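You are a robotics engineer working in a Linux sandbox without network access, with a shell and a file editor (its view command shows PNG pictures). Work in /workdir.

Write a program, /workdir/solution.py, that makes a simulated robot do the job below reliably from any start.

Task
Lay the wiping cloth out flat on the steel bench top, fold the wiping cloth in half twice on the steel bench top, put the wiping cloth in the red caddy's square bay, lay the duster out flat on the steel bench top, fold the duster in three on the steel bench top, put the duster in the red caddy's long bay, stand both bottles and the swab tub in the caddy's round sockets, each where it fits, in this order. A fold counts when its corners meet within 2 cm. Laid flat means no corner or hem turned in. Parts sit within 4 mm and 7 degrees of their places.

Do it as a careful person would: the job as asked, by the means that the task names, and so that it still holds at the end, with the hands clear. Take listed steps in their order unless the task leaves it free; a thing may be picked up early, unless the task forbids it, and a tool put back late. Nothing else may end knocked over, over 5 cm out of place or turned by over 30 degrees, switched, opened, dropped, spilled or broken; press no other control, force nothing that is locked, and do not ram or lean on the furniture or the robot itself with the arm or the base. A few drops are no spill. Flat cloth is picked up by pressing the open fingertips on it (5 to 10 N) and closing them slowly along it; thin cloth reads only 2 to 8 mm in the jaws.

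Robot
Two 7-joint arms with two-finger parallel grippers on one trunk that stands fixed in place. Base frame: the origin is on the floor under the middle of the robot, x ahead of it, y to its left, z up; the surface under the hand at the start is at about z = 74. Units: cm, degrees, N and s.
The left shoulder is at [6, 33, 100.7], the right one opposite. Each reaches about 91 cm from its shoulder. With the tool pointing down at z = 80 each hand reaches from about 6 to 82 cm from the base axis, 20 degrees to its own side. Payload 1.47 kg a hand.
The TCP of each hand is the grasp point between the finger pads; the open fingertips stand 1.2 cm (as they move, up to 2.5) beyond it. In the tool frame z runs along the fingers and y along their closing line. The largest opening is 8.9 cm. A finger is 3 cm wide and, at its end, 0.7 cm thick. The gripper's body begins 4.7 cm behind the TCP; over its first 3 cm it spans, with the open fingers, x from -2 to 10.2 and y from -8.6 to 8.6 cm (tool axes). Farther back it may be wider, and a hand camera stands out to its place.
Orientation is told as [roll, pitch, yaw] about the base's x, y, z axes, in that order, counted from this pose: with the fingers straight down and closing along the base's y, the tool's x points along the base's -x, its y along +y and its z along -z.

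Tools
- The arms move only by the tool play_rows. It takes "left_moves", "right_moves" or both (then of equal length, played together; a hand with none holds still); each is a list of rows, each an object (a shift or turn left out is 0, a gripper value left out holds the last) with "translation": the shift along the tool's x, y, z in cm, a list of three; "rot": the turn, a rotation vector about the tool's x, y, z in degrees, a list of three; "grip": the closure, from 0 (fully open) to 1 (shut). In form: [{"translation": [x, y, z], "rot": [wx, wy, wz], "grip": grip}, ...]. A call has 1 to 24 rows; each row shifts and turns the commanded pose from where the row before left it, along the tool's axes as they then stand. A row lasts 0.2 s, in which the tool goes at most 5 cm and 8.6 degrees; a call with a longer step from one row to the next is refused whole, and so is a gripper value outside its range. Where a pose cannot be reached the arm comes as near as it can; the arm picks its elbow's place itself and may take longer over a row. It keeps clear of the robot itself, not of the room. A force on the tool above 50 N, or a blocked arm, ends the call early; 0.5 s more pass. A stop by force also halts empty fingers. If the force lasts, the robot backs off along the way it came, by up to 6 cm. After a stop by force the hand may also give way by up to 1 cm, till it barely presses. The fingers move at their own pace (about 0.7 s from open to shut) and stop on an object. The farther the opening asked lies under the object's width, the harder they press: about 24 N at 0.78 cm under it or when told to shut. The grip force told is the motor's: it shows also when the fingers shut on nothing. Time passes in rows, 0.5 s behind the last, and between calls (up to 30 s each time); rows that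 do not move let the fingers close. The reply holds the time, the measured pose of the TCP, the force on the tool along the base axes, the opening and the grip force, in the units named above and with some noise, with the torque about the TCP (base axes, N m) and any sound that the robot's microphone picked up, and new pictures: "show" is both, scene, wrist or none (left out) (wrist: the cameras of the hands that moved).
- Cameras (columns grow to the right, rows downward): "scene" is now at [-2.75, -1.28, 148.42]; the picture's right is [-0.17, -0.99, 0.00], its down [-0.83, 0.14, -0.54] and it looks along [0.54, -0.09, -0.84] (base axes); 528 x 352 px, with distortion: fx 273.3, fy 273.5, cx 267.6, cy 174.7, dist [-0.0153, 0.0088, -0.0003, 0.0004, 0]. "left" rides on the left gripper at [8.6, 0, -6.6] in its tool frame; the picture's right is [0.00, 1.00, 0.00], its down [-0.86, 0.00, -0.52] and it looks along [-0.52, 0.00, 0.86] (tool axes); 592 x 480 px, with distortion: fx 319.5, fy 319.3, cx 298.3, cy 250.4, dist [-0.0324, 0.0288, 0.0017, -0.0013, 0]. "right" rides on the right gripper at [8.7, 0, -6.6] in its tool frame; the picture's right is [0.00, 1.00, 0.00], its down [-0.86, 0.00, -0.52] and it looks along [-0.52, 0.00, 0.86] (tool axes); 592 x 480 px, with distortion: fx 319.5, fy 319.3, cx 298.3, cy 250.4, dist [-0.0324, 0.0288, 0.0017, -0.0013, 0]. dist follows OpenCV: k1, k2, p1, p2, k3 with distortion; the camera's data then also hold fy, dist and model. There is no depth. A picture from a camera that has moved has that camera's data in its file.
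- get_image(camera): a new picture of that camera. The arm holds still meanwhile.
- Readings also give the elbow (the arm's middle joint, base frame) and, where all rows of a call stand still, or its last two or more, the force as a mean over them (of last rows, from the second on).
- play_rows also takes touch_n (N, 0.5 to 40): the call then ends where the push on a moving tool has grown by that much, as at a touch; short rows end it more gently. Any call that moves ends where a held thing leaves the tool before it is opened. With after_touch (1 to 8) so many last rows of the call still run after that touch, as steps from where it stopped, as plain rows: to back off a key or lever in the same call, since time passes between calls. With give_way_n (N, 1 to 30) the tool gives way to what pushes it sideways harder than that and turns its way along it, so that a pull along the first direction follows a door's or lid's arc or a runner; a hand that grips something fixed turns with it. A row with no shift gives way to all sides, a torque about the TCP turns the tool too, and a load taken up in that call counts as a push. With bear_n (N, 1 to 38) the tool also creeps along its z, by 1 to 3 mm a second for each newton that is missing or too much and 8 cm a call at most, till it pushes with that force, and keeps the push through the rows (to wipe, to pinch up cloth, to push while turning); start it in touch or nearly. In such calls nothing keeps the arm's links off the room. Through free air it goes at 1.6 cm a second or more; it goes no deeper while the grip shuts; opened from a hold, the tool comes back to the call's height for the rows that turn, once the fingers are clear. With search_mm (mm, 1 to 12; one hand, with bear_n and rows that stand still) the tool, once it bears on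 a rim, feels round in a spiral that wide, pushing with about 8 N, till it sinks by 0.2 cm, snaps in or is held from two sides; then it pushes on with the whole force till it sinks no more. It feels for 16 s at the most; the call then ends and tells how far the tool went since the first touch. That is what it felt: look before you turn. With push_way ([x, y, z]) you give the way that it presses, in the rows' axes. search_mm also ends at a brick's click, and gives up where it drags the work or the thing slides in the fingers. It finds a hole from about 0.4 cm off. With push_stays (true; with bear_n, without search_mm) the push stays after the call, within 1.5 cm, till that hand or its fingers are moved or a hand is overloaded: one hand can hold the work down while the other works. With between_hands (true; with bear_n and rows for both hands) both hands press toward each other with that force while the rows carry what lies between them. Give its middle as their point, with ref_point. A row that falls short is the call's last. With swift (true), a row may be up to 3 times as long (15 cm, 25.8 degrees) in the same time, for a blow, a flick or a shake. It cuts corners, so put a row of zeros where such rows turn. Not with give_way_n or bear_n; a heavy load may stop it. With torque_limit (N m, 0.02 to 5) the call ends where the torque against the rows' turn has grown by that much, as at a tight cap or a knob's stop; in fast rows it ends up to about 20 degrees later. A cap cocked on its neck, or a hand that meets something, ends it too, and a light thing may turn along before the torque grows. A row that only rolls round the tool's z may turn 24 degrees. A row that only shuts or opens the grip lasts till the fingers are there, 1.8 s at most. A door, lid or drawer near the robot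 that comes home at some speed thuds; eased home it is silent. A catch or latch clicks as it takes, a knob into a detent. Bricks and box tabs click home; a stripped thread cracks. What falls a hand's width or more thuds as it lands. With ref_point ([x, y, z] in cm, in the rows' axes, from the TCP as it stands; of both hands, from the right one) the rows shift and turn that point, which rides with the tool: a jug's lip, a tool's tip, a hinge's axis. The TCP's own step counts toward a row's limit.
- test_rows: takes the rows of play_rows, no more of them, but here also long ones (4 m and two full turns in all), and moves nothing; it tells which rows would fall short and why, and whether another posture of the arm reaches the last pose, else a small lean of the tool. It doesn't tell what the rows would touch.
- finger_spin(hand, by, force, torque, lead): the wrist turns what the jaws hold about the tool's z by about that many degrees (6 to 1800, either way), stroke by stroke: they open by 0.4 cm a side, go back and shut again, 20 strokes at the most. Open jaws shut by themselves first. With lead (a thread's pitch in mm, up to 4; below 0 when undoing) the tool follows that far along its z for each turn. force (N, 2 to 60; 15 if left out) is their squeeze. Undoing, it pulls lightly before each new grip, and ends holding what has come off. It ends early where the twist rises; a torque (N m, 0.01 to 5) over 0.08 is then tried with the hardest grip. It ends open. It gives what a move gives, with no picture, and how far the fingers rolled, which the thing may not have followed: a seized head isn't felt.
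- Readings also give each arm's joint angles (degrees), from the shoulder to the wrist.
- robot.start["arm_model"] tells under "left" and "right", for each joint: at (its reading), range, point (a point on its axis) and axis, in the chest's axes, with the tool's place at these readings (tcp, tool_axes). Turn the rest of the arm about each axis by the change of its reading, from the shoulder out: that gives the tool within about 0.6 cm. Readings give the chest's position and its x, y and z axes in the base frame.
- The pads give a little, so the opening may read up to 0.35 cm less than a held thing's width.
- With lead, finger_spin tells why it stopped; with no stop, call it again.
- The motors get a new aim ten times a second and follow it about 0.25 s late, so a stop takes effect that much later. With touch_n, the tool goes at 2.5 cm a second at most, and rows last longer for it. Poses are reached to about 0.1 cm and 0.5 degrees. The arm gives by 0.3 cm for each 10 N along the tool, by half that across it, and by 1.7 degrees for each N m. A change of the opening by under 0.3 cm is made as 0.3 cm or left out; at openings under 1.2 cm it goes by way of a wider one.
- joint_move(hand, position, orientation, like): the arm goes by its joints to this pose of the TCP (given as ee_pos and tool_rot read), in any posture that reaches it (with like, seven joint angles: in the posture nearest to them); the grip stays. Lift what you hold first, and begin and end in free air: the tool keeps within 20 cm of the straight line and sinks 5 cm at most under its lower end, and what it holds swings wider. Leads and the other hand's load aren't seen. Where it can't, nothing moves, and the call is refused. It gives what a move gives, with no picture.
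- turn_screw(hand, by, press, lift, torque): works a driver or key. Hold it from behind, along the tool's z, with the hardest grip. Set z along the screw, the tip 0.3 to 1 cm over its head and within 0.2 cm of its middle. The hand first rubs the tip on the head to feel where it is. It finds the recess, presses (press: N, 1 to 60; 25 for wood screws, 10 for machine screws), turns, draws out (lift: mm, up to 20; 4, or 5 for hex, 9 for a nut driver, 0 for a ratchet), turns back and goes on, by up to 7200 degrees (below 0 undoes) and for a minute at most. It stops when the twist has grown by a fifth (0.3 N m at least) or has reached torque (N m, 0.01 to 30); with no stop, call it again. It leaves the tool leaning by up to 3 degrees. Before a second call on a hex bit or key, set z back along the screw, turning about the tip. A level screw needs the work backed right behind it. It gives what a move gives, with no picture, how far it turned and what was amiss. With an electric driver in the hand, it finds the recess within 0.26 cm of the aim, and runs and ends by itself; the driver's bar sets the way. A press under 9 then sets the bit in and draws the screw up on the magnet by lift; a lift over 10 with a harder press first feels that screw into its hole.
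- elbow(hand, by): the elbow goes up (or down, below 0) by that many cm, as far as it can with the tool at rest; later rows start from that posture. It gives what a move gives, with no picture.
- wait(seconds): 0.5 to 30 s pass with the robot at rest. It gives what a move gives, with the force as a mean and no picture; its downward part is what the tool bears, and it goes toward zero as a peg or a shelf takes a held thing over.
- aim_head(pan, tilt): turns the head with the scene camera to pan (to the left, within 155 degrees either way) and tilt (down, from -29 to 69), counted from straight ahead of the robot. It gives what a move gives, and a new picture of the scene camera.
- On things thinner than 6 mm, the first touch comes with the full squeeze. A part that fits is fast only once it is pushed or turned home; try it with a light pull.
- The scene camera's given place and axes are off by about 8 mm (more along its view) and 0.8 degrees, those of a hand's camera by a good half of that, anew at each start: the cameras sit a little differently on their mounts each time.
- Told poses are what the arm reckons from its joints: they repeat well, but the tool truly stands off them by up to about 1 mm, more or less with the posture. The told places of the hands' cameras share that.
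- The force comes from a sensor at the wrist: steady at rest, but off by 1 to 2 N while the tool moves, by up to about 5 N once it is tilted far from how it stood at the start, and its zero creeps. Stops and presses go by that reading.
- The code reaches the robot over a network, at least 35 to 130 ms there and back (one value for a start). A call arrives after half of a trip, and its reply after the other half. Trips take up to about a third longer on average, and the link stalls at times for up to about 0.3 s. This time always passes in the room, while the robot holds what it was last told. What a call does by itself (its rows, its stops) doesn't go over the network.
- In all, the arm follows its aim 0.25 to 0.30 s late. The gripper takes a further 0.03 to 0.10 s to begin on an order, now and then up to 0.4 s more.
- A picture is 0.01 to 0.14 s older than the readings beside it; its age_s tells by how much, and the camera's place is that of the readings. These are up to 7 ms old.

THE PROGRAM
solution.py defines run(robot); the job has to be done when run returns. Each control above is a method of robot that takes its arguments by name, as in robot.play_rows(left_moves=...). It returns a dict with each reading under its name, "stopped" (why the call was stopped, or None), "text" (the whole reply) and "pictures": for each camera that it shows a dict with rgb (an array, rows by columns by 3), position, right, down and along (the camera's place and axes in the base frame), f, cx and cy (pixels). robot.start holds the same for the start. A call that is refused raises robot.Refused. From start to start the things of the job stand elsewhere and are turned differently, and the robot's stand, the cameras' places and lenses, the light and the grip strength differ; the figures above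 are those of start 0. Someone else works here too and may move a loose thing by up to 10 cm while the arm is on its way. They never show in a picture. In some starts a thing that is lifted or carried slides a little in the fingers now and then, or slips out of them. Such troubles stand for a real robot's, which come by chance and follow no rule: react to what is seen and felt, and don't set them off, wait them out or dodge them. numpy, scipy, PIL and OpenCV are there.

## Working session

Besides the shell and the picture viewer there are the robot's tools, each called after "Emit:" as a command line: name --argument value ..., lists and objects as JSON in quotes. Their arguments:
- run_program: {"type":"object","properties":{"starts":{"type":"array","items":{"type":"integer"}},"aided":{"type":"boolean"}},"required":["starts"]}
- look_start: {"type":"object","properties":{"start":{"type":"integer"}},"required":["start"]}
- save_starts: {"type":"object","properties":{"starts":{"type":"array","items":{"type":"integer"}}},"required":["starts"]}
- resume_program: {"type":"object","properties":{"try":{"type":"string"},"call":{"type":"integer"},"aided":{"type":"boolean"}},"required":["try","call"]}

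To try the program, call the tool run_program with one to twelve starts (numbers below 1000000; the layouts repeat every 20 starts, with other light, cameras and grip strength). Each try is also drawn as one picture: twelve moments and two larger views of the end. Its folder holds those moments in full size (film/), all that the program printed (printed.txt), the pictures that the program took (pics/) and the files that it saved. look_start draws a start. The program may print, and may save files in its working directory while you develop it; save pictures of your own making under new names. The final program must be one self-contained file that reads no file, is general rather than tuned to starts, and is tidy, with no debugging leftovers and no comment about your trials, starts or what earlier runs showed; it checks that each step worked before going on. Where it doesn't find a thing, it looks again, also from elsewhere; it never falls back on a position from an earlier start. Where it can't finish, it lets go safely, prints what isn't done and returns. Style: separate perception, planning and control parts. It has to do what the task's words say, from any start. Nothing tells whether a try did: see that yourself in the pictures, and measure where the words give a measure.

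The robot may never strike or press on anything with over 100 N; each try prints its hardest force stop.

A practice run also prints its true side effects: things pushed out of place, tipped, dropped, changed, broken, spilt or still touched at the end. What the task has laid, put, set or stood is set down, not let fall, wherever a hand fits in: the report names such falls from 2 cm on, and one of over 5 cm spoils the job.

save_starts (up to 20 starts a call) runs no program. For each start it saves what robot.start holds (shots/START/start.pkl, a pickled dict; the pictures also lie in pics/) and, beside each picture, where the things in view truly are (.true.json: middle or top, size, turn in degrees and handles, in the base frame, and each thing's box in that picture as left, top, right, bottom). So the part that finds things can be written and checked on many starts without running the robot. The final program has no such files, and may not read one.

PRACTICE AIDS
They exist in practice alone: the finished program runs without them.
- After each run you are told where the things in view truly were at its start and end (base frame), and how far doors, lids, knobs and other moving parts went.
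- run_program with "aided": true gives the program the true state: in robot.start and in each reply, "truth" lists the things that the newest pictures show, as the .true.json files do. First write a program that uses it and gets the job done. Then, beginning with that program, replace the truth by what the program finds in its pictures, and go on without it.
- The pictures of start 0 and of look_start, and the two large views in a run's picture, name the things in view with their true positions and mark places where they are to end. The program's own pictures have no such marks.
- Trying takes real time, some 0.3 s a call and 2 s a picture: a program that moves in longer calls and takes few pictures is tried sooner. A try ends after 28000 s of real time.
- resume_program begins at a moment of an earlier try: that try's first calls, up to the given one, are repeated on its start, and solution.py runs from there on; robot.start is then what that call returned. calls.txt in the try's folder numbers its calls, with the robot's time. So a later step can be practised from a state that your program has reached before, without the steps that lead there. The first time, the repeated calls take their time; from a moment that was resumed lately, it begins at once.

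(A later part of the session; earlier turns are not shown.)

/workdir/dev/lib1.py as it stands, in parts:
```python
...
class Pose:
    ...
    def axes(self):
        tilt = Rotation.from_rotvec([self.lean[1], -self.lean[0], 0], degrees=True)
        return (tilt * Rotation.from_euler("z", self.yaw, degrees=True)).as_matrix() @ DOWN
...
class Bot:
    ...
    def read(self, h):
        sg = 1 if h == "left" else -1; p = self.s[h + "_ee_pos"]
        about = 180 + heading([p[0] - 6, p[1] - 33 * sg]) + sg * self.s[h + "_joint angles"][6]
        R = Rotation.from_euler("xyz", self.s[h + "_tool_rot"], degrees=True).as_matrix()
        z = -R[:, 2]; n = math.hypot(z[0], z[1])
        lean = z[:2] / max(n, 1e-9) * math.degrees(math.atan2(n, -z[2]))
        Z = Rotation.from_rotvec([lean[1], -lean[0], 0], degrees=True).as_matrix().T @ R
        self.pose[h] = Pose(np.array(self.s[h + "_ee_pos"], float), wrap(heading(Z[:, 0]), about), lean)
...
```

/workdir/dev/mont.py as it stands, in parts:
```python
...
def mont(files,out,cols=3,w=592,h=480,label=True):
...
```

View /workdir/pics/m.png

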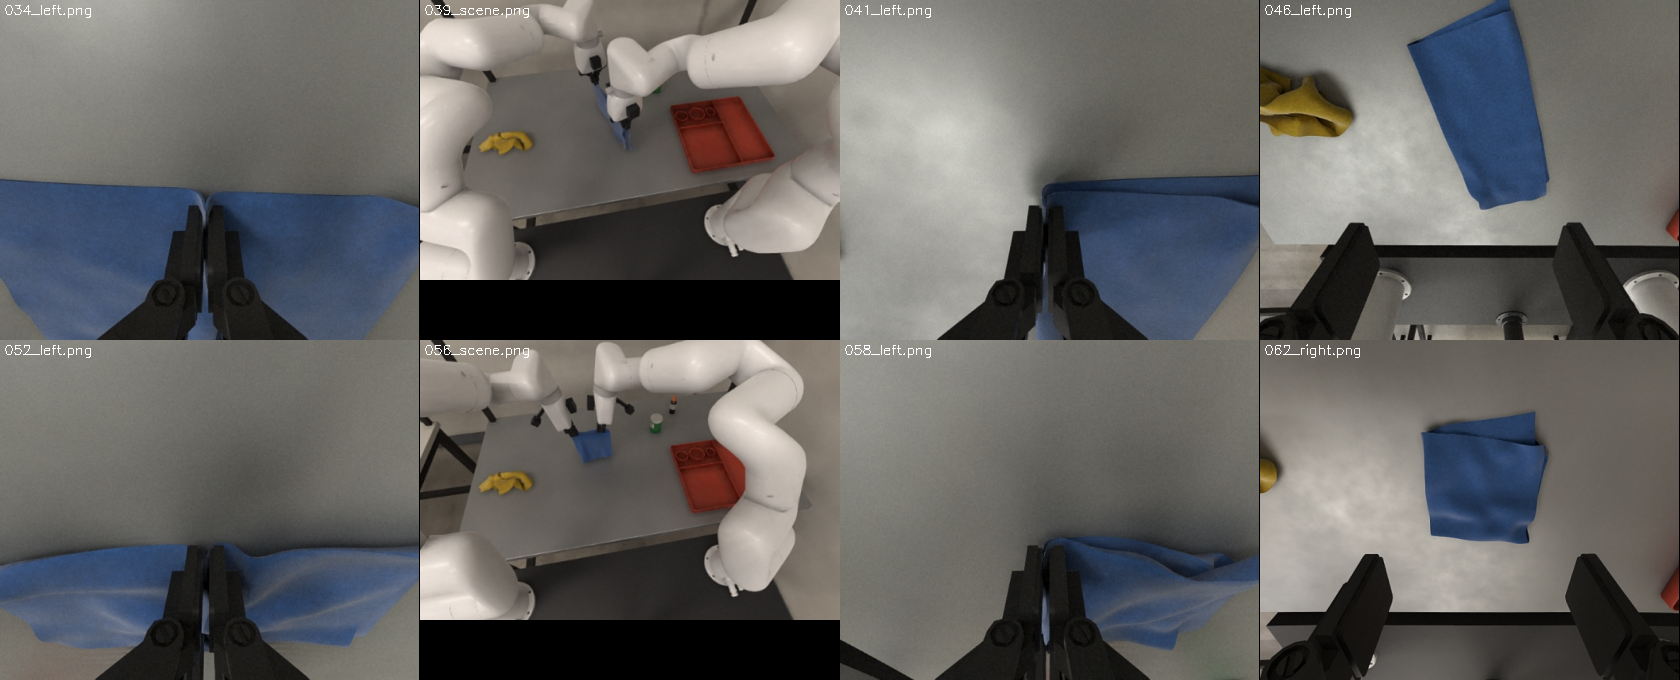

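```bash
mkdir -p /workdir/src && cd /workdir && cat > src/a_head.py <<'E'
"""Flatten, fold and stow two cloths, then stand two bottles and a tub in the caddy.

Perception turns pictures into outlines and places, planning picks grips and paths,
control moves the arms, and the job strings them together. Units: cm, degrees, N, s.
"""
import itertools
import math
from dataclasses import dataclass, field, replace

import cv2
import numpy as np
from scipy.ndimage import map_coordinates
from scipy.optimize import least_squares
from scipy.spatial.transform import Rotation

HANDS = ("left", "right")
TABLE = 74.0
RIM = TABLE + 3.0
CADDY_FLOOR = TABLE + 0.4


class Trouble(Exception):
    """A step did not work."""


def unit(v):
    return np.asarray(v, float) / max(np.linalg.norm(v), 1e-9)


def apart(a, b):
    return float(np.linalg.norm(np.asarray(a, float) - b))


def at(xy, z):
    return np.array([xy[0], xy[1], z], float)


def heading(v):
    return math.degrees(math.atan2(v[1], v[0]))


def toward(angle):
    return np.array([math.cos(math.radians(angle)), math.sin(math.radians(angle))])


def across(v):
    return np.array([-v[1], v[0]], float)


def wrap(angle, about=0.0, period=360.0):
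    return (angle - about + period / 2) % period - period / 2 + about

E
cat > src/b_view.py <<'E'

# ---------------------------------------------------------------- perception

class View:
    """A picture with its camera. `mount` corrects the told place and axes of the camera."""

    def __init__(self, picture, camera, mount=np.zeros(6)):
        self.camera = camera
        self.rgb = np.asarray(picture["rgb"])
        self.lens = np.array([[picture["f"], 0, picture["cx"]],
                              [0, picture.get("fy", picture["f"]), picture["cy"]], [0, 0, 1.0]])
        self.distortion = np.array(picture.get("dist", np.zeros(5)), float)
        self.told_place = np.array(picture["position"], float)
        self.told_axes = np.column_stack([picture["right"], picture["down"], picture["along"]])
        self.remount(mount)

    def remount(self, mount):
        self.place = self.told_place + self.told_axes @ mount[:3]
        self.axes = self.told_axes @ Rotation.from_rotvec(mount[3:], degrees=True).as_matrix()

    def rays(self, pixels):
        flat = cv2.undistortPoints(np.asarray(pixels, float).reshape(-1, 1, 2), self.lens, self.distortion)
        return np.column_stack([flat[:, 0], np.ones(len(flat))])

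    def hit(self, rays, z):
        """Where rays, given in the camera's axes, meet the level plane at height z."""
        way = rays @ self.axes.T
        return self.place[:2] + way[:, :2] * ((z - self.place[2]) / np.minimum(way[:, 2], -1e-3))[:, None]

    def pixels(self, points):
        local = (np.asarray(points, float) - self.place) @ self.axes
        x, y = (np.clip(local[..., i] / np.maximum(local[..., 2], 1e-3), -2, 2) for i in (0, 1))
        k1, k2, p1, p2, k3 = self.distortion
        r2 = x * x + y * y
        gain = 1 + r2 * (k1 + r2 * (k2 + r2 * k3))
        u = x * gain + 2 * p1 * x * y + p2 * (r2 + 2 * x * x)
        v = y * gain + p1 * (r2 + 2 * y * y) + 2 * p2 * x * y
        return np.stack([u * self.lens[0, 0] + self.lens[0, 2], v * self.lens[1, 1] + self.lens[1, 2]], -1)

    def sample(self, image, points):
        """Values of an image at the pixels of a grid of points; 0 outside of it."""
        uv = self.pixels(points).astype(np.float32)
        return cv2.remap(image, uv[..., 0], uv[..., 1], cv2.INTER_LINEAR)

    def clear(self):
        """The part of the picture that the hand's open fingers don't cover."""
        rows, columns = self.rgb.shape[:2]
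        mask = np.zeros((rows, columns), np.uint8)
        mask[3:-3, 3:-3] = 1
        if self.camera in HANDS:
            for side in (-1, 1):
                finger = [(side * x * self.lens[0, 0] + self.lens[0, 2], y * self.lens[1, 1] + self.lens[1, 2])
                          for x, y in FINGER_SHADOW]
                cv2.fillPoly(mask, [np.array(finger, np.int32)], 0)
        return mask


FINGER_SHADOW = [(0.29, 0.09), (0.52, 0.09), (0.80, 0.44), (1.1, 0.5), (1.1, 0.9), (0.40, 0.9), (0.24, 0.4)]


def tint(rgb, colour):
    """How strongly each pixel shows a colour, whatever its brightness; grey gives about 0."""
    red, green, blue = np.moveaxis(cv2.GaussianBlur(rgb.astype(np.float32), (0, 0), 0.7), -1, 0)
    lead = {"red": red - 2 * green + blue * 0.5,
            "blue": blue - red,
            "yellow": np.minimum(red, 1.25 * green) - 1.3 * blue,
            "green": green - np.maximum(red, blue),
            "orange": red - green - blue * 0.5}[colour]
    return lead / (np.maximum(np.maximum(red, green), blue) + 15)

E
cat > dev/look1.py <<'E'
import sys,pickle,numpy as np,cv2
sys.path.insert(0,'dev'); from mont import mont
exec(open('src/a_head.py').read()+open('src/b_view.py').read())
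ims=[]
for s,k in [(0,5),(9,1),(11,0),(18,6)]:
    d=pickle.load(open(f'runs/012_start{s}/shots.pkl','rb')); sh=d['shots'][k]; v=View(sh['pic'],sh['cam'])
    im=v.rgb[:,:,::-1].copy(); im[v.clear()==0]//=2; im[v.clear()==0,2]+=60; ims.append(im)
    for c in ['red','blue','yellow']:
        t=tint(v.rgb,c); ims.append(cv2.applyColorMap(np.clip((t+.2)*255,0,255).astype(np.uint8),cv2.COLORMAP_TURBO))
mont(ims,'pics/m.png',4,400,325)
E
python3 dev/look1.py
```

```text
(no output)
```

View /workdir/pics/m.png

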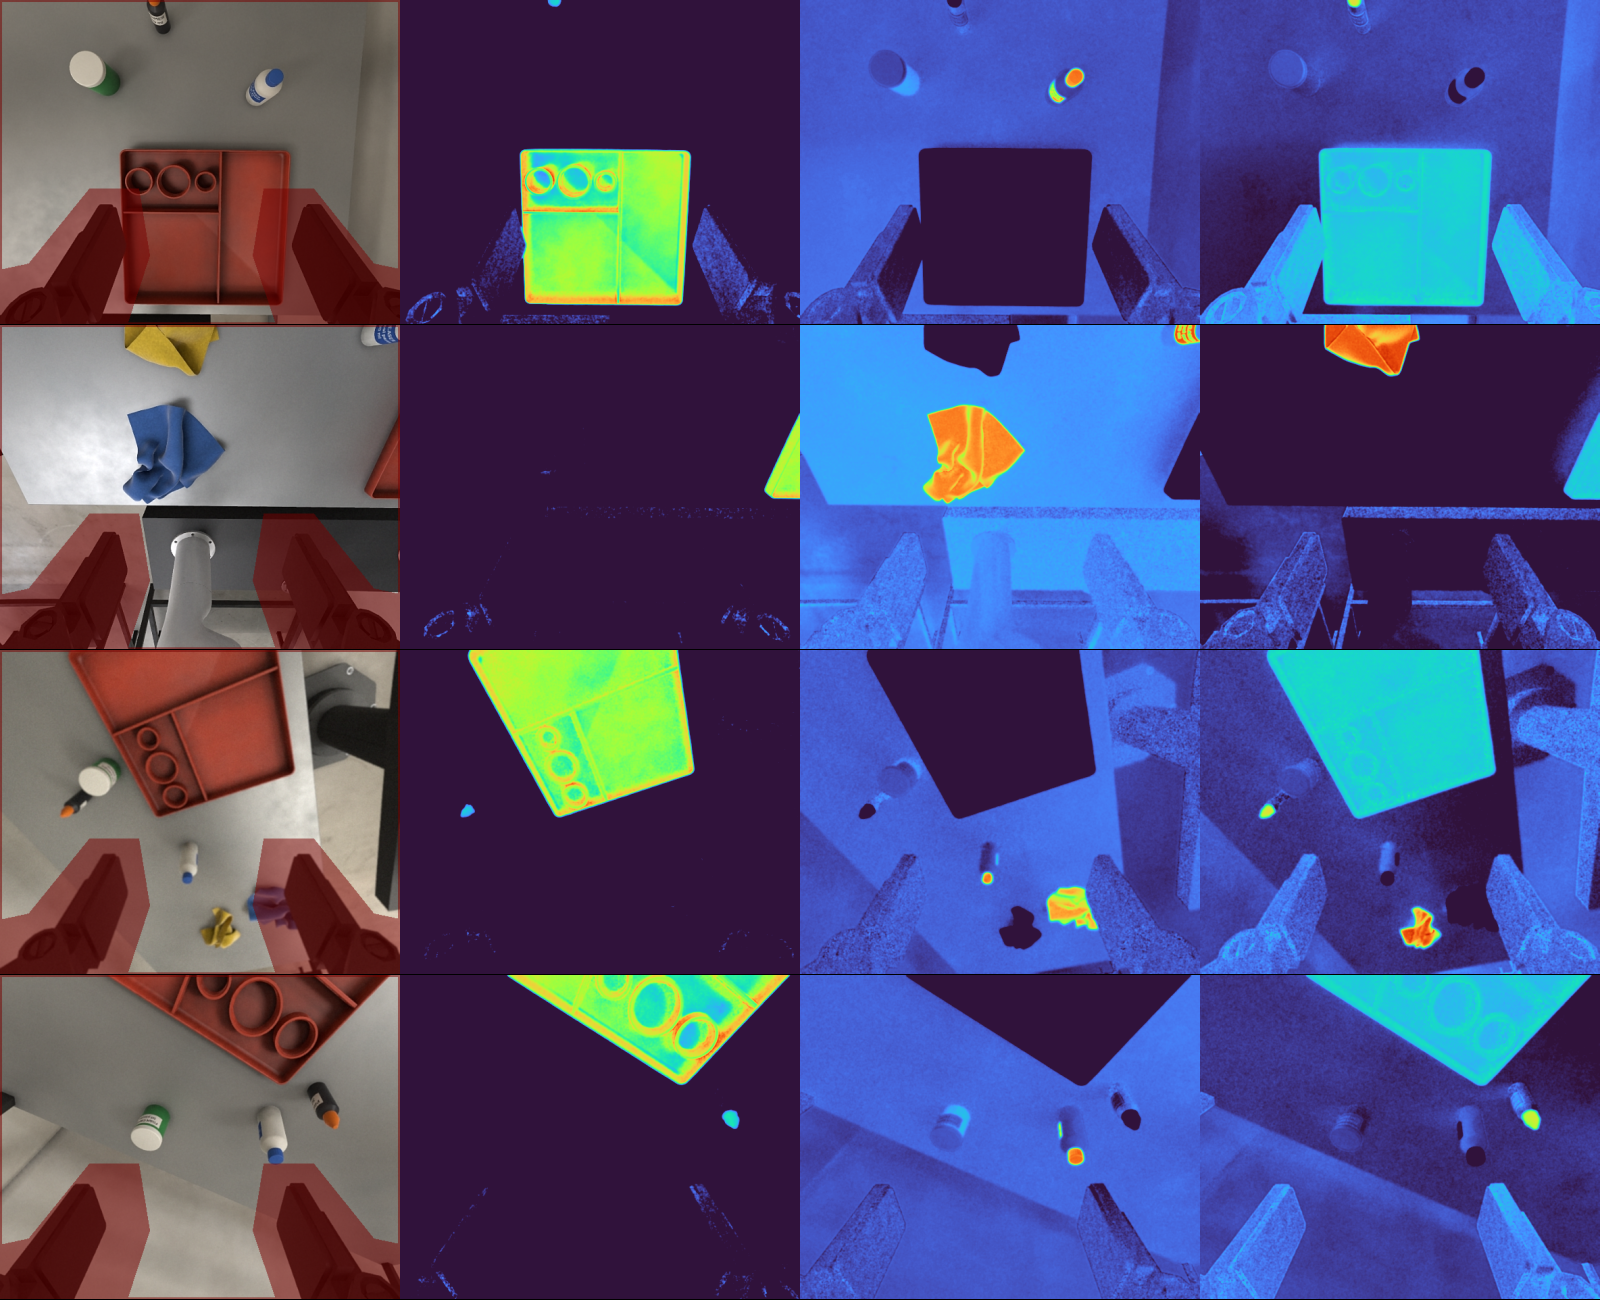

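```bash
cd /workdir && cat > dev/hues.py <<'E'
import sys,pickle,numpy as np,cv2,glob
pics=[]
for s in range(20):
    st=pickle.load(open(f'shots/{s}/start.pkl','rb'))
    pics+=[(s,c,p['rgb']) for c,p in st['pictures'].items()]
H=np.zeros((72,10)); gains=[]
for s,c,rgb in pics:
    f=cv2.GaussianBlur(rgb.astype(np.float32),(0,0),.7); mx=f.max(2); mn=f.min(2)
    grey=(mx-mn<.25*mx)&(mx>60)&(mx<240); g=np.median(f[grey]/f[grey].mean(1,keepdims=True),0); gains.append([*g,np.median(mx[grey]),np.percentile(mx[-100:,60:140],[50,95])[1] if c!='scene' else 0])
    f/=g; mx=f.max(2); mn=f.min(2); S=(mx-mn)/(mx+15); hue=cv2.cvtColor(f/255,cv2.COLOR_RGB2HSV)[...,0]
    H+=np.histogram2d(wrapd:=((hue+30)%360).ravel(),S.ravel(),[72,10],[[0,360],[0,1]])[0]
gains=np.array(gains); print(gains.min(0).round(2),gains.max(0).round(2))
for i in range(72):
    if H[i,3:].sum()>150: print(i*5-30,H[i,2:].astype(int))
E
python3 dev/hues.py
```

```text
[ 0.96  0.98  0.88 94.6   0.  ] [  1.12   1.02   1.03 163.6  201.54]
0 [ 9449 10431 31779 26215  5757  1020     0     0]
5 [  5542   8633  33973 603248 442843  41730      0      0]
10 [685 336 267 275 508 104   0   0]
15 [1178  396  207   39    1    0    0    0]
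20 [1442  966  685 1045 1627 1643    0    0]
25 [1271 1813   40    8    4    1    0    0]
30 [1029 1993 3385  313    0    0    0    0]
35 [ 3537  2527  5074 10739  2468     1     0     0]
40 [ 5835  7210 13567 18025 31556  5342    16     0]
45 [  999  1294  2937 14215 61610   832     0     0]
120 [424 150 539   0   0   0   0   0]
125 [1539 2240 1368    0    0    0    0    0]
130 [ 1300  3257 13731     5     0     0     0     0]
135 [572 601 491   0   0   0   0   0]
215 [  3358   8319  77700 295462     97      0      0      0]
220 [16752 54187 69999 14361  2274     0     0     0]
225 [ 6195  6841  2661 15462  8561     0     0     0]
230 [ 4660  4538 23357 14624   335     0     0     0]
235 [ 681 2325  700    6    0    0    0    0]
240 [707 616  25   0   0   0   0   0]
245 [576 283   0   0   0   0   0   0]
```

```bash
cd /workdir && cat > src/b_view.py <<'E'

# ================================================================ perception

HUES = {"red": (-15, 14), "orange": (16, 30), "yellow": (31, 62), "green": (100, 165), "blue": (200, 245)}


class View:
    """A picture with its camera. `mount` corrects the told place and axes of the camera."""

    def __init__(self, picture, camera, mount=np.zeros(6)):
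        self.camera = camera
        self.lens = np.array([[picture["f"], 0, picture["cx"]],
                              [0, picture.get("fy", picture["f"]), picture["cy"]], [0, 0, 1.0]])
        self.distortion = np.array(picture.get("dist", np.zeros(5)), float)
        self.told_place = np.array(picture["position"], float)
        self.told_axes = np.column_stack([picture["right"], picture["down"], picture["along"]])
        self.remount(mount)

        rgb = cv2.GaussianBlur(np.asarray(picture["rgb"], np.float32), (0, 0), 0.7)
        greys = rgb[::4, ::4].reshape(-1, 3)
        greys = greys[(np.ptp(greys, axis=1) < 0.25 * greys.max(1)) & (greys.max(1) > 45) & (greys.max(1) < 240)]
        self.level = 120.0
        if len(greys) > 200:
            rgb /= np.median(greys / greys.mean(1, keepdims=True), axis=0).astype(np.float32)
            self.level = float(np.median(greys))
        self.rgb = rgb
        self.bright = rgb.max(2)
        self.chroma = self.bright - rgb.min(2)
        self.purity = self.chroma / (self.bright + 15)
        self.hue = wrap(cv2.cvtColor(rgb / 255, cv2.COLOR_RGB2HSV)[..., 0], about=150)
        self.clear = self._uncovered()

    def remount(self, mount):
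        self.place = self.told_place + self.told_axes @ mount[:3]
        self.axes = self.told_axes @ Rotation.from_rotvec(mount[3:], degrees=True).as_matrix()

    def _uncovered(self):
        """The part of the picture that is neither its border nor covered by the hand's fingers."""
        clear = np.zeros(self.bright.shape, bool)
        clear[3:-3, 3:-3] = True
        if self.camera in HANDS:
            dark = (self.bright < 0.55 * self.level) & (self.purity < 0.3)
            dark[:int(self.lens[1, 2])] = False
            dark = cv2.morphologyEx(dark.astype(np.uint8), cv2.MORPH_OPEN, disc(3))
            clear &= cv2.dilate(cv2.morphologyEx(dark, cv2.MORPH_CLOSE, disc(8)), disc(4)) == 0
        return clear

    def coloured(self, colour):
        """A mask of one colour whose border lies where the colour has faded by half."""
        low, high = HUES[colour]
        in_hue = (self.hue > low) & (self.hue < high)
        core = cv2.morphologyEx((in_hue & (self.purity > 0.32)).astype(np.uint8), cv2.MORPH_OPEN, disc(1))
        strongest = cv2.dilate(self.chroma * core, disc(2))
        fringe = in_hue & (strongest > 0) & (self.chroma > 0.5 * strongest)
        return (fringe | (cv2.erode(core, disc(1)) > 0)).astype(np.uint8)

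    def rays(self, pixels):
        flat = cv2.undistortPoints(np.asarray(pixels, float).reshape(-1, 1, 2), self.lens, self.distortion)
        return np.column_stack([flat[:, 0], np.ones(len(flat))])

    def hit(self, rays, z):
        """Where rays, given in the camera's axes, meet the level plane at height z."""
        way = rays @ self.axes.T
        return self.place[:2] + way[:, :2] * ((z - self.place[2]) / np.minimum(way[:, 2], -1e-3))[:, None]

    def pixels(self, points):
        local = (np.asarray(points, float) - self.place) @ self.axes
        x, y = (np.clip(local[..., i] / np.maximum(local[..., 2], 1e-3), -2, 2) for i in (0, 1))
        k1, k2, p1, p2, k3 = self.distortion
        r2 = x * x + y * y
        gain = 1 + r2 * (k1 + r2 * (k2 + r2 * k3))
        u = x * gain + 2 * p1 * x * y + p2 * (r2 + 2 * x * x)
        v = y * gain + p1 * (r2 + 2 * y * y) + 2 * p2 * x * y
        return np.stack([u * self.lens[0, 0] + self.lens[0, 2], v * self.lens[1, 1] + self.lens[1, 2]], -1)

    def from_above(self, images, grid, z):
        """Images of this view as they lie on a level grid at height z; 0 outside of the picture."""
        uv = self.pixels(grid.points(z)).astype(np.float32)
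        return [cv2.remap(image.astype(np.float32), uv[..., 0], uv[..., 1], cv2.INTER_LINEAR) for image in images]

    def outline(self, mask):
        """Pixels on the true border of the largest patch of a mask, without those where it is cut off."""
        contours = cv2.findContours(mask, cv2.RETR_EXTERNAL, cv2.CHAIN_APPROX_NONE)[0]
        if not contours:
            return np.zeros((0, 2))
        border = max(contours, key=cv2.contourArea)[:, 0]
        along = (np.roll(border, -3, 0) - np.roll(border, 3, 0)).astype(float)
        outward = np.column_stack([-along[:, 1], along[:, 0]]) / np.maximum(np.hypot(*along.T), 1e-6)[:, None]
        return (border + 0.45 * outward)[self.clear[border[:, 1], border[:, 0]]]


def disc(radius):
    return cv2.getStructuringElement(cv2.MORPH_ELLIPSE, (2 * radius + 1, 2 * radius + 1))


@dataclass
class Grid:
    """Square cells on the level: rows run along x, columns along y."""
    low: np.ndarray
    high: np.ndarray
    cell: float

    def points(self, z):
        x, y = np.meshgrid(*(np.arange(self.low[i], self.high[i], self.cell) for i in (0, 1)), indexing="ij")
        return np.stack([x, y, np.full_like(x, z)], -1)

    def places(self, pixels):
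        return self.low + np.asarray(pixels, float)[..., ::-1] * self.cell

    def read(self, image, places):
        index = (np.asarray(places, float) - self.low) / self.cell
        return map_coordinates(image, np.moveaxis(index, -1, 0), order=1)

E
cat > src/c_caddy.py <<'E'

def caddy_gap(places, shape):
    """Signed distance from the caddy's outer wall. shape: middle x, y, turn, half length, half width."""
    offset = places - shape[:2]
    local = np.abs(np.column_stack([offset @ toward(shape[2]), offset @ toward(shape[2] + 90)]))
    over = local - (shape[3:5] - CADDY_ROUNDING)
    return np.hypot(*np.maximum(over, 0).T) + np.minimum(over.max(1), 0) - CADDY_ROUNDING


CADDY_ROUNDING = 1.2


def fit_caddy(views, shape, free_mounts=()):
    """Fit the caddy to its outlines, and with it the mounts of the named cameras."""
    rays = [view.rays(view.outline(view.coloured("red"))[::4]) for view in views]

    def misfit(values):
        mounts = dict(zip(free_mounts, values[5:].reshape(-1, 6)))
        gaps = []
        for view, seen in zip(views, rays):
            if view.camera in mounts:
                view.remount(mounts[view.camera])
            gaps.append(np.minimum(*(caddy_gap(view.hit(seen, z), values[:5]) for z in (TABLE, RIM))))
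        return np.concatenate(gaps + [0.3 * values[5:]])

    values = np.concatenate([shape, np.zeros(6 * len(free_mounts))])
    for scale in (1.0, 0.08):
        values = least_squares(misfit, values, loss="cauchy", f_scale=scale, max_nfev=40).x
    return values[:5], dict(zip(free_mounts, values[5:].reshape(-1, 6))), misfit(values)

E
cat > dev/cal1.py <<'E'
import sys,pickle,numpy as np,cv2,time
sys.path.insert(0,'dev'); from mont import mont
exec(''.join(open(f'src/{n}.py').read() for n in ['a_head','b_view','c_caddy']))
np.set_printoptions(precision=2,suppress=True,linewidth=200)
ims=[]
for s in [0,1,2,9,10,11,15,18]:
    d=pickle.load(open(f'runs/012_start{s}/shots.pkl','rb')); V=[View(sh['pic'],sh['cam']) for sh in d['shots']]
    T={t['name']:t for sh in d['shots'] for t in sh['truth']}; c=np.array(T['caddy']['centre'][:2]); t0=time.time()
    use=[V[i] for i in (0,2,3,4,5,7,8,9)]
    shape,m,res=fit_caddy(use,np.array([c[0]+1,c[1]-1,0,15.5,15.5]),('right','left','scene'))
    print(s,shape-[*c,0,15.8,16.2],m['right'],m['left'],'rms',np.median(np.abs(res)).round(3),round(time.time()-t0,1))
    for v in V: v.remount(m[v.camera])
    pickle.dump((shape,m),open(f'runs/012_start{s}/cal.pkl','wb'))
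    if s in (0,9):
        g=Grid(c-20,c+20,.06)
        for i in (3,4):
            ims.append(np.clip(V[i].from_above([V[i].rgb],g,RIM)[0][::-1,::-1,::-1]*1.4,0,255).astype(np.uint8))
mont(ims,'pics/m.png',2,667,667)
E
python3 dev/cal1.py
```

```text
0 [-0.1  -0.01 -0.01  0.04  0.02] [-0.45  0.57  0.06  0.05  0.19  0.07] [-0.45 -0.88 -0.01 -1.16  0.81  0.13] rms 0.039 0.4
1 [ 0.07 -0.06 -0.32 -0.   -0.  ] [ 0.83 -0.32  0.4  -0.58 -0.12  0.31] [-1.73 -0.96  0.33 -0.83  0.67  1.58] rms 0.046 0.5
2 [ 0.04 -0.19 -0.16 -0.01 -0.  ] [-0.47  0.1  -0.77 -0.55 -0.27 -0.1 ] [-0.93 -1.03 -0.2  -0.63  0.08  0.99] rms 0.046 0.5
9 [-0.09 -0.01 -0.2  -0.   -0.01] [ 0.75  0.11  0.36  0.05  0.06 -0.54] [-1.31 -1.04 -0.68 -0.99  0.74  0.39] rms 0.043 0.5
10 [ 0.03  0.01 -0.06 -0.02 -0.04] [ 0.5  -0.51  0.33 -0.05 -0.13 -0.05] [-0.38 -0.63  0.31 -0.75  0.92  0.12] rms 0.038 0.3
11 [-0.06  0.03 -0.11  0.03  0.02] [-0.11  0.42 -0.64 -0.04 -0.3   0.01] [-0.78  0.12  0.24 -0.58  0.03  0.85] rms 0.048 0.4
15 [ 0.19  0.09 -0.05 -0.   -0.  ] [ 0.32 -0.48  0.66 -0.61 -0.1   0.1 ] [-1.13 -1.54 -0.48 -1.26  1.56  1.14] rms 0.042 0.5
18 [-0.01  0.04 -0.05  0.   -0.03] [ 0.68  0.37  0.53  0.   -0.31  0.3 ] [-0.63 -0.81  0.46 -0.38  0.93  0.24] rms 0.039 0.5
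```

View /workdir/pics/m.png

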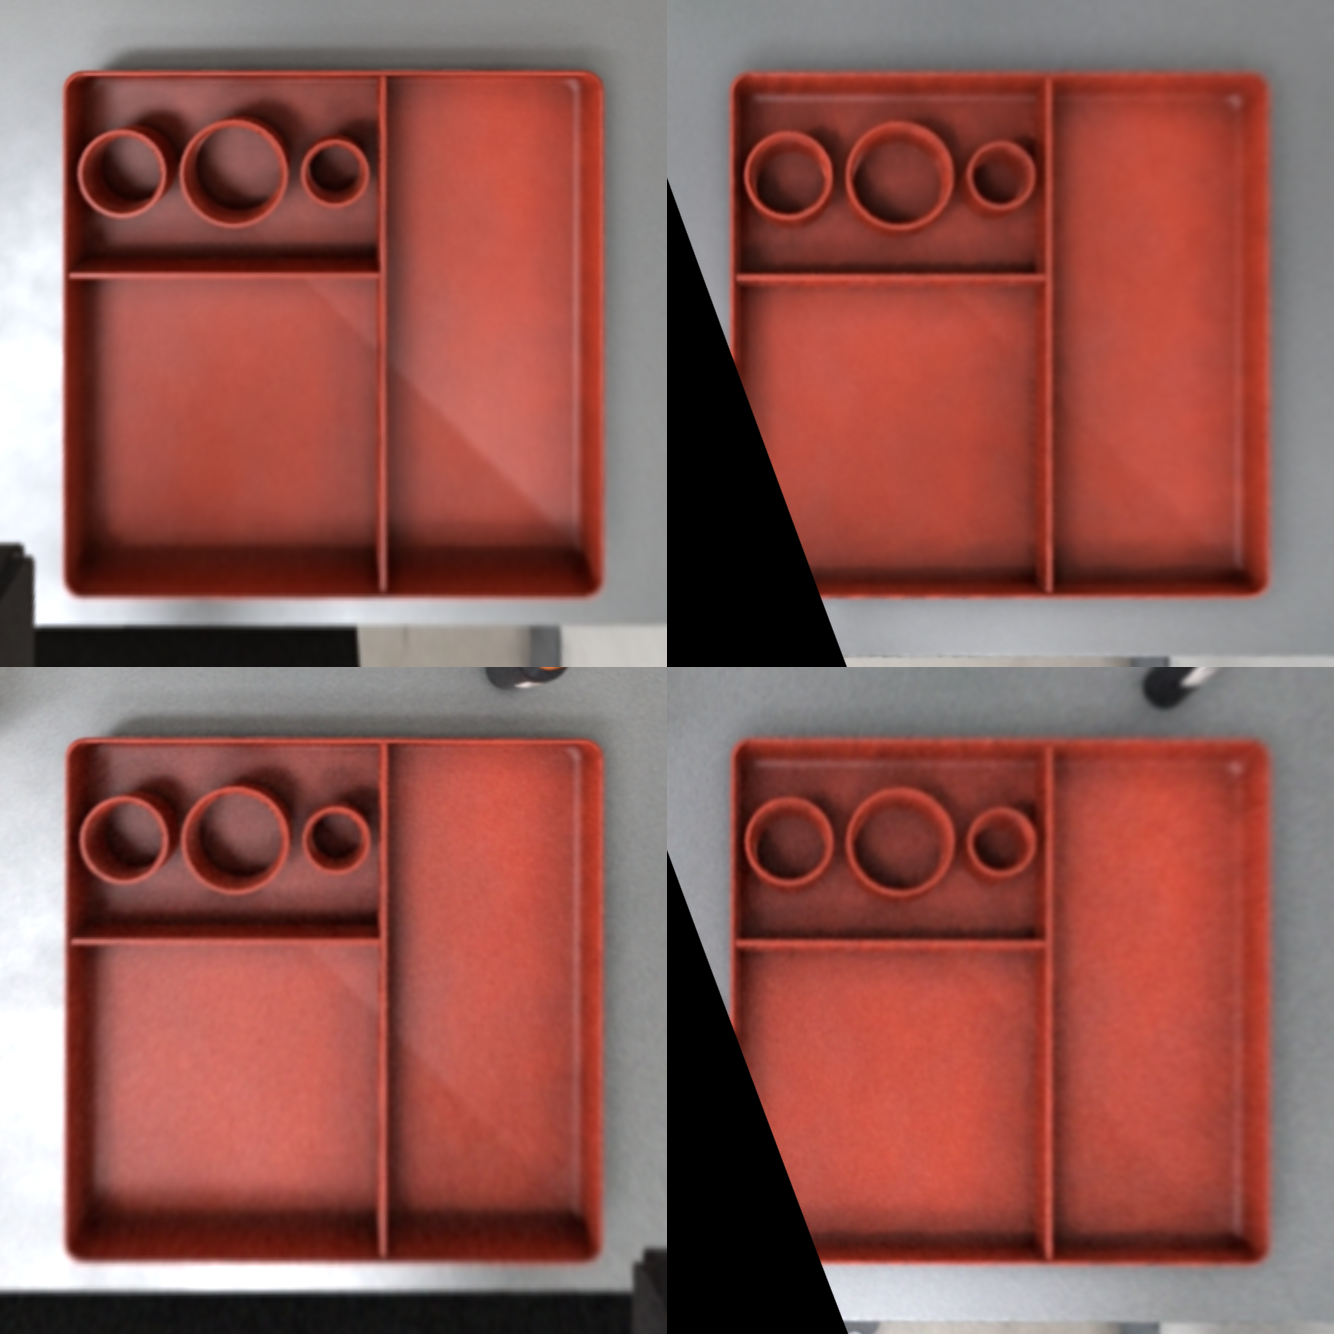

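```bash
cd /workdir && cat > dev/cal2.py <<'E'
import sys,pickle,numpy as np,cv2,time
sys.path.insert(0,'dev'); from mont import mont
exec(''.join(open(f'src/{n}.py').read() for n in ['a_head','b_view','c_caddy']))
np.set_printoptions(precision=2,suppress=True,linewidth=200)
def fit(views, shape, free_mounts=()):
    rays = [view.rays(view.outline(view.coloured("red"))[::4]) for view in views]
    def misfit(values):
        mounts = dict(zip(free_mounts, values[7:].reshape(-1, 6)))
        gaps = []
        for view, seen in zip(views, rays):
            if view.camera in mounts: view.remount(mounts[view.camera])
            gaps.append(np.minimum(caddy_gap(view.hit(seen, RIM), values[:5]), caddy_gap(view.hit(seen, TABLE+values[6]), values[:5])+values[5]))
        return np.concatenate(gaps + [0.15 * values[5:]])
    values = np.concatenate([shape, np.zeros(2+6 * len(free_mounts))])
    for scale in (1.0, 0.08):
        values = least_squares(misfit, values, loss="cauchy", f_scale=scale, max_nfev=40).x
    return values[:7], dict(zip(free_mounts, values[7:].reshape(-1, 6))), misfit(values)
ims=[]
for s in [0,1,2,9,10,11,15,18]:
    d=pickle.load(open(f'runs/012_start{s}/shots.pkl','rb')); V=[View(sh['pic'],sh['cam']) for sh in d['shots']]
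    T={t['name']:t for sh in d['shots'] for t in sh['truth']}; c=np.array(T['caddy']['centre'][:2]); t0=time.time()
    use=[V[i] for i in (0,2,3,4,5,7,8,9)]
    shape,m,res=fit(use,np.array([c[0]+1,c[1]-1,0,15.5,15.5]),('right','left','scene'))
    print(s,shape-[*c,0,15.8,16.2,0,0],m['right'],m['left'],'rms',np.median(np.abs(res)).round(3),round(time.time()-t0,1))
    for v in V: v.remount(m[v.camera])
    pickle.dump((shape,m),open(f'runs/012_start{s}/cal.pkl','wb'))
    if s in (9,):
        for i in (7,8):
            im=np.clip(V[i].rgb[:,:,::-1],0,255).astype(np.uint8); o=V[i].outline(V[i].coloured('red')); lo=o.min(0)-15; hi=o.max(0)+15; lo=np.maximum(lo,0).astype(int); hi=hi.astype(int)
            im=cv2.resize(im[lo[1]:hi[1],lo[0]:hi[0]],None,fx=3,fy=3,interpolation=cv2.INTER_CUBIC)
            for p in o[::3]: cv2.circle(im,tuple(((p-lo+.5)*3).astype(int)),1,(0,255,0),-1)
            ims.append(im)
mont(ims,'pics/m.png',2,700,700)
E
python3 dev/cal2.py
```

```text
0 [-0.12 -0.    0.05  0.08  0.07  0.28  0.06] [-0.49  0.67 -0.03  0.14  0.24  0.05] [ 0.22 -0.12 -0.12 -0.51  0.25 -0.14] rms 0.035 0.4
1 [ 0.08 -0.06 -0.26  0.04  0.05  0.15  0.73] [ 0.79 -0.22  0.31 -0.5  -0.07  0.29] [-0.38  0.32  0.12  0.17 -0.36  0.62] rms 0.038 0.4
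2 [ 0.04 -0.19 -0.1   0.04  0.05  0.1   0.68] [-0.51  0.24 -0.86 -0.42 -0.22 -0.14] [ 0.14  0.12 -0.3   0.33 -0.76  0.26] rms 0.035 0.5
9 [-0.1  -0.01 -0.19  0.03  0.04  0.02  0.93] [ 0.73  0.2   0.3   0.12  0.08 -0.53] [-0.26  0.45 -0.64  0.31 -0.08 -0.26] rms 0.034 0.4
10 [ 0.02  0.01 -0.02  0.04  0.03  1.01 -1.31] [ 0.49 -0.34  0.23  0.1  -0.11 -0.06] [ 0.88 -0.01  0.06 -0.21 -0.16 -0.22] rms 0.036 0.5
11 [-0.05  0.04 -0.14  0.07  0.06  0.07  0.24] [-0.12  0.51 -0.7   0.03 -0.29  0.03] [-0.47  0.48  0.3  -0.3  -0.23  0.76] rms 0.043 1.2
15 [ 0.19  0.08  0.06  0.03  0.05  0.77 -0.34] [ 0.28 -0.37  0.59 -0.52 -0.03  0.06] [ 0.95  0.02 -0.75  0.02 -0.08  0.02] rms 0.035 0.5
18 [-0.02  0.04  0.01  0.02  0.   -0.01  0.66] [ 0.66  0.41  0.48  0.04 -0.28  0.28] [ 0.04 -0.04  0.4   0.25  0.4  -0.22] rms 0.034 0.3
```

View /workdir/pics/m.png

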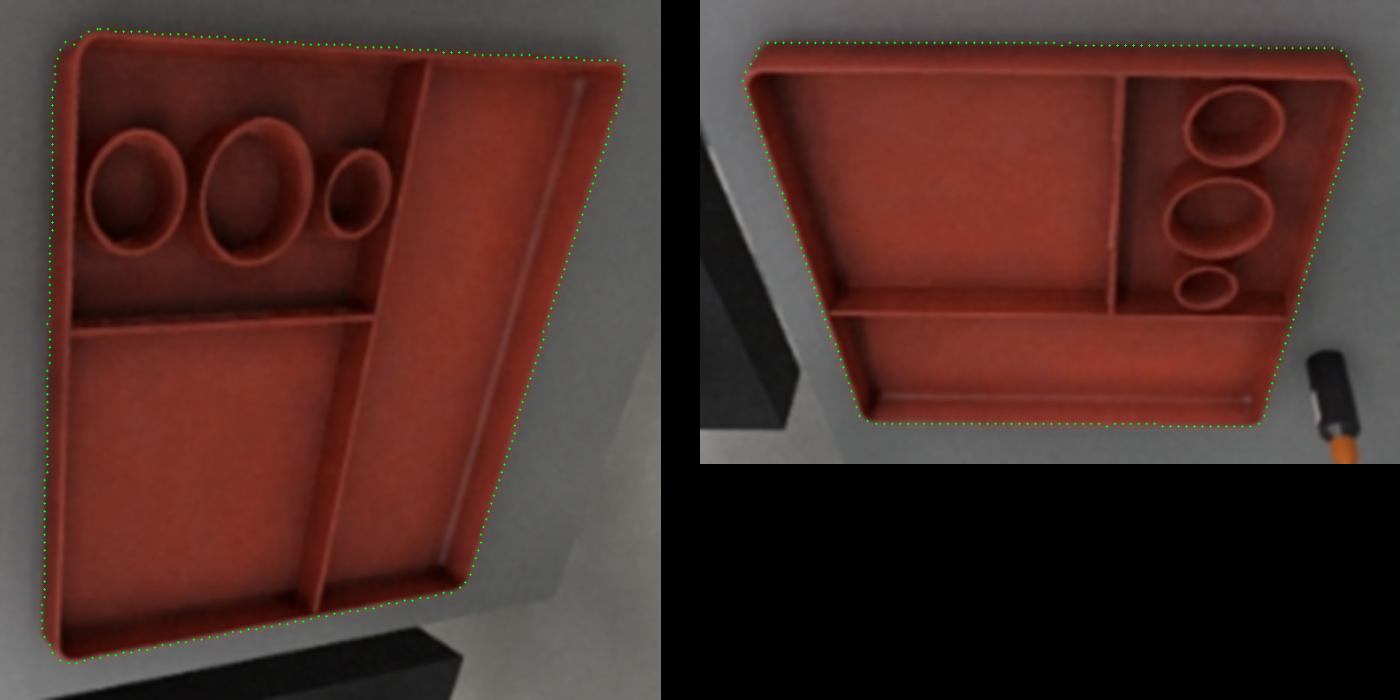

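```bash
cd /workdir && sed -i 's/for z in (TABLE, RIM))))/for z in (CADDY_FOOT, RIM))))/; s/0.3 \* values\[5:\]/0.15 * values[5:]/' src/c_caddy.py && sed -i 's/^CADDY_FLOOR = .*/&\nCADDY_FOOT = TABLE + 0.75/' src/a_head.py && cat > dev/bench1.py <<'E'
import sys,pickle,numpy as np,cv2,time,json
sys.path.insert(0,'dev'); from mont import mont
exec(''.join(open(f'src/{n}.py').read() for n in ['a_head','b_view','c_caddy']))
ims=[]
for s in [0,1,2,9,10,11,15,18]:
    d=pickle.load(open(f'runs/012_start{s}/shots.pkl','rb')); shape,m=pickle.load(open(f'runs/012_start{s}/cal.pkl','rb'))
    v=View(d['shots'][9]['pic'],'scene',m['scene']); g=Grid(np.array([10,-85]),np.array([115,100]),.4)
    ims.append(np.clip(v.from_above([v.rgb],g,TABLE)[0][::-1,::-1,::-1],0,255).astype(np.uint8))
st=pickle.load(open(f'shots/15/start.pkl','rb')); v=View(st['pictures']['scene'],'scene'); ims.append(np.clip(v.from_above([v.rgb],g,TABLE)[0][::-1,::-1,::-1],0,255).astype(np.uint8))
mont(ims,'pics/m.png',3,463,263)
for s in range(20):
    st=pickle.load(open(f'shots/{s}/start.pkl','rb')); print(s,st['head pan, tilt'],st['left_ee_pos'],st['right_ee_pos'],end=' | ' if s%2==0 else '\n')
E
python3 dev/bench1.py
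```

```text
0 [-9.8, 57.1] [45.01, 10.54, 101.44] [28.59, -66.09, 108.59] | 1 [8.5, 54.4] [41.1, 21.41, 102.99] [38.93, -55.77, 107.42]
2 [8.9, 55.8] [47.67, 39.42, 101.09] [32.25, -46.05, 116.99] | 3 [-1.2, 55.2] [43.55, 15.67, 103.43] [33.81, -61.83, 103.19]
4 [-4.7, 54.9] [37.83, 10.28, 107.4] [31.91, -63.54, 105.95] | 5 [9.1, 55.6] [40.98, 21.48, 108.65] [39.09, -55.57, 105.74]
6 [-2.9, 54.3] [44.46, 12.75, 98.5] [32.29, -63.23, 104.8] | 7 [-0.5, 55.2] [44.44, 12.83, 106.14] [33.61, -62.01, 105.41]
8 [0.5, 54.8] [41.9, 19.6, 108.66] [33.81, -61.8, 107.71] | 9 [9.4, 52.3] [41.29, 20.87, 107.75] [38.94, -55.71, 109.42]
10 [3.4, 52.4] [36.34, 14.51, 107.87] [36.75, -58.62, 106.87] | 11 [2.8, 50.0] [41.83, 19.74, 104.26] [36.9, -58.49, 107.04]
12 [-2.5, 52.8] [43.32, 16.29, 100.85] [32.45, -62.98, 101.9] | 13 [8.2, 54.7] [47.35, 30.58, 101.67] [38.78, -56.01, 106.83]
14 [0.0, 55.0] [37.33, 11.68, 107.71] [33.56, -62.07, 107.44] | 15 [4.7, 52.8] [43.16, 35.22, 100.71] [31.0, -48.51, 98.13]
16 [7.8, 53.2] [54.59, 32.17, 98.76] [29.93, -50.01, 103.95] | 17 [-0.5, 53.0] [41.35, 20.78, 108.05] [35.22, -60.41, 105.66]
18 [-2.0, 51.2] [45.7, 7.34, 104.47] [30.37, -64.77, 99.39] | 19 [-3.4, 53.6] [37.65, 10.67, 108.17] [52.38, -24.68, 100.15]
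```

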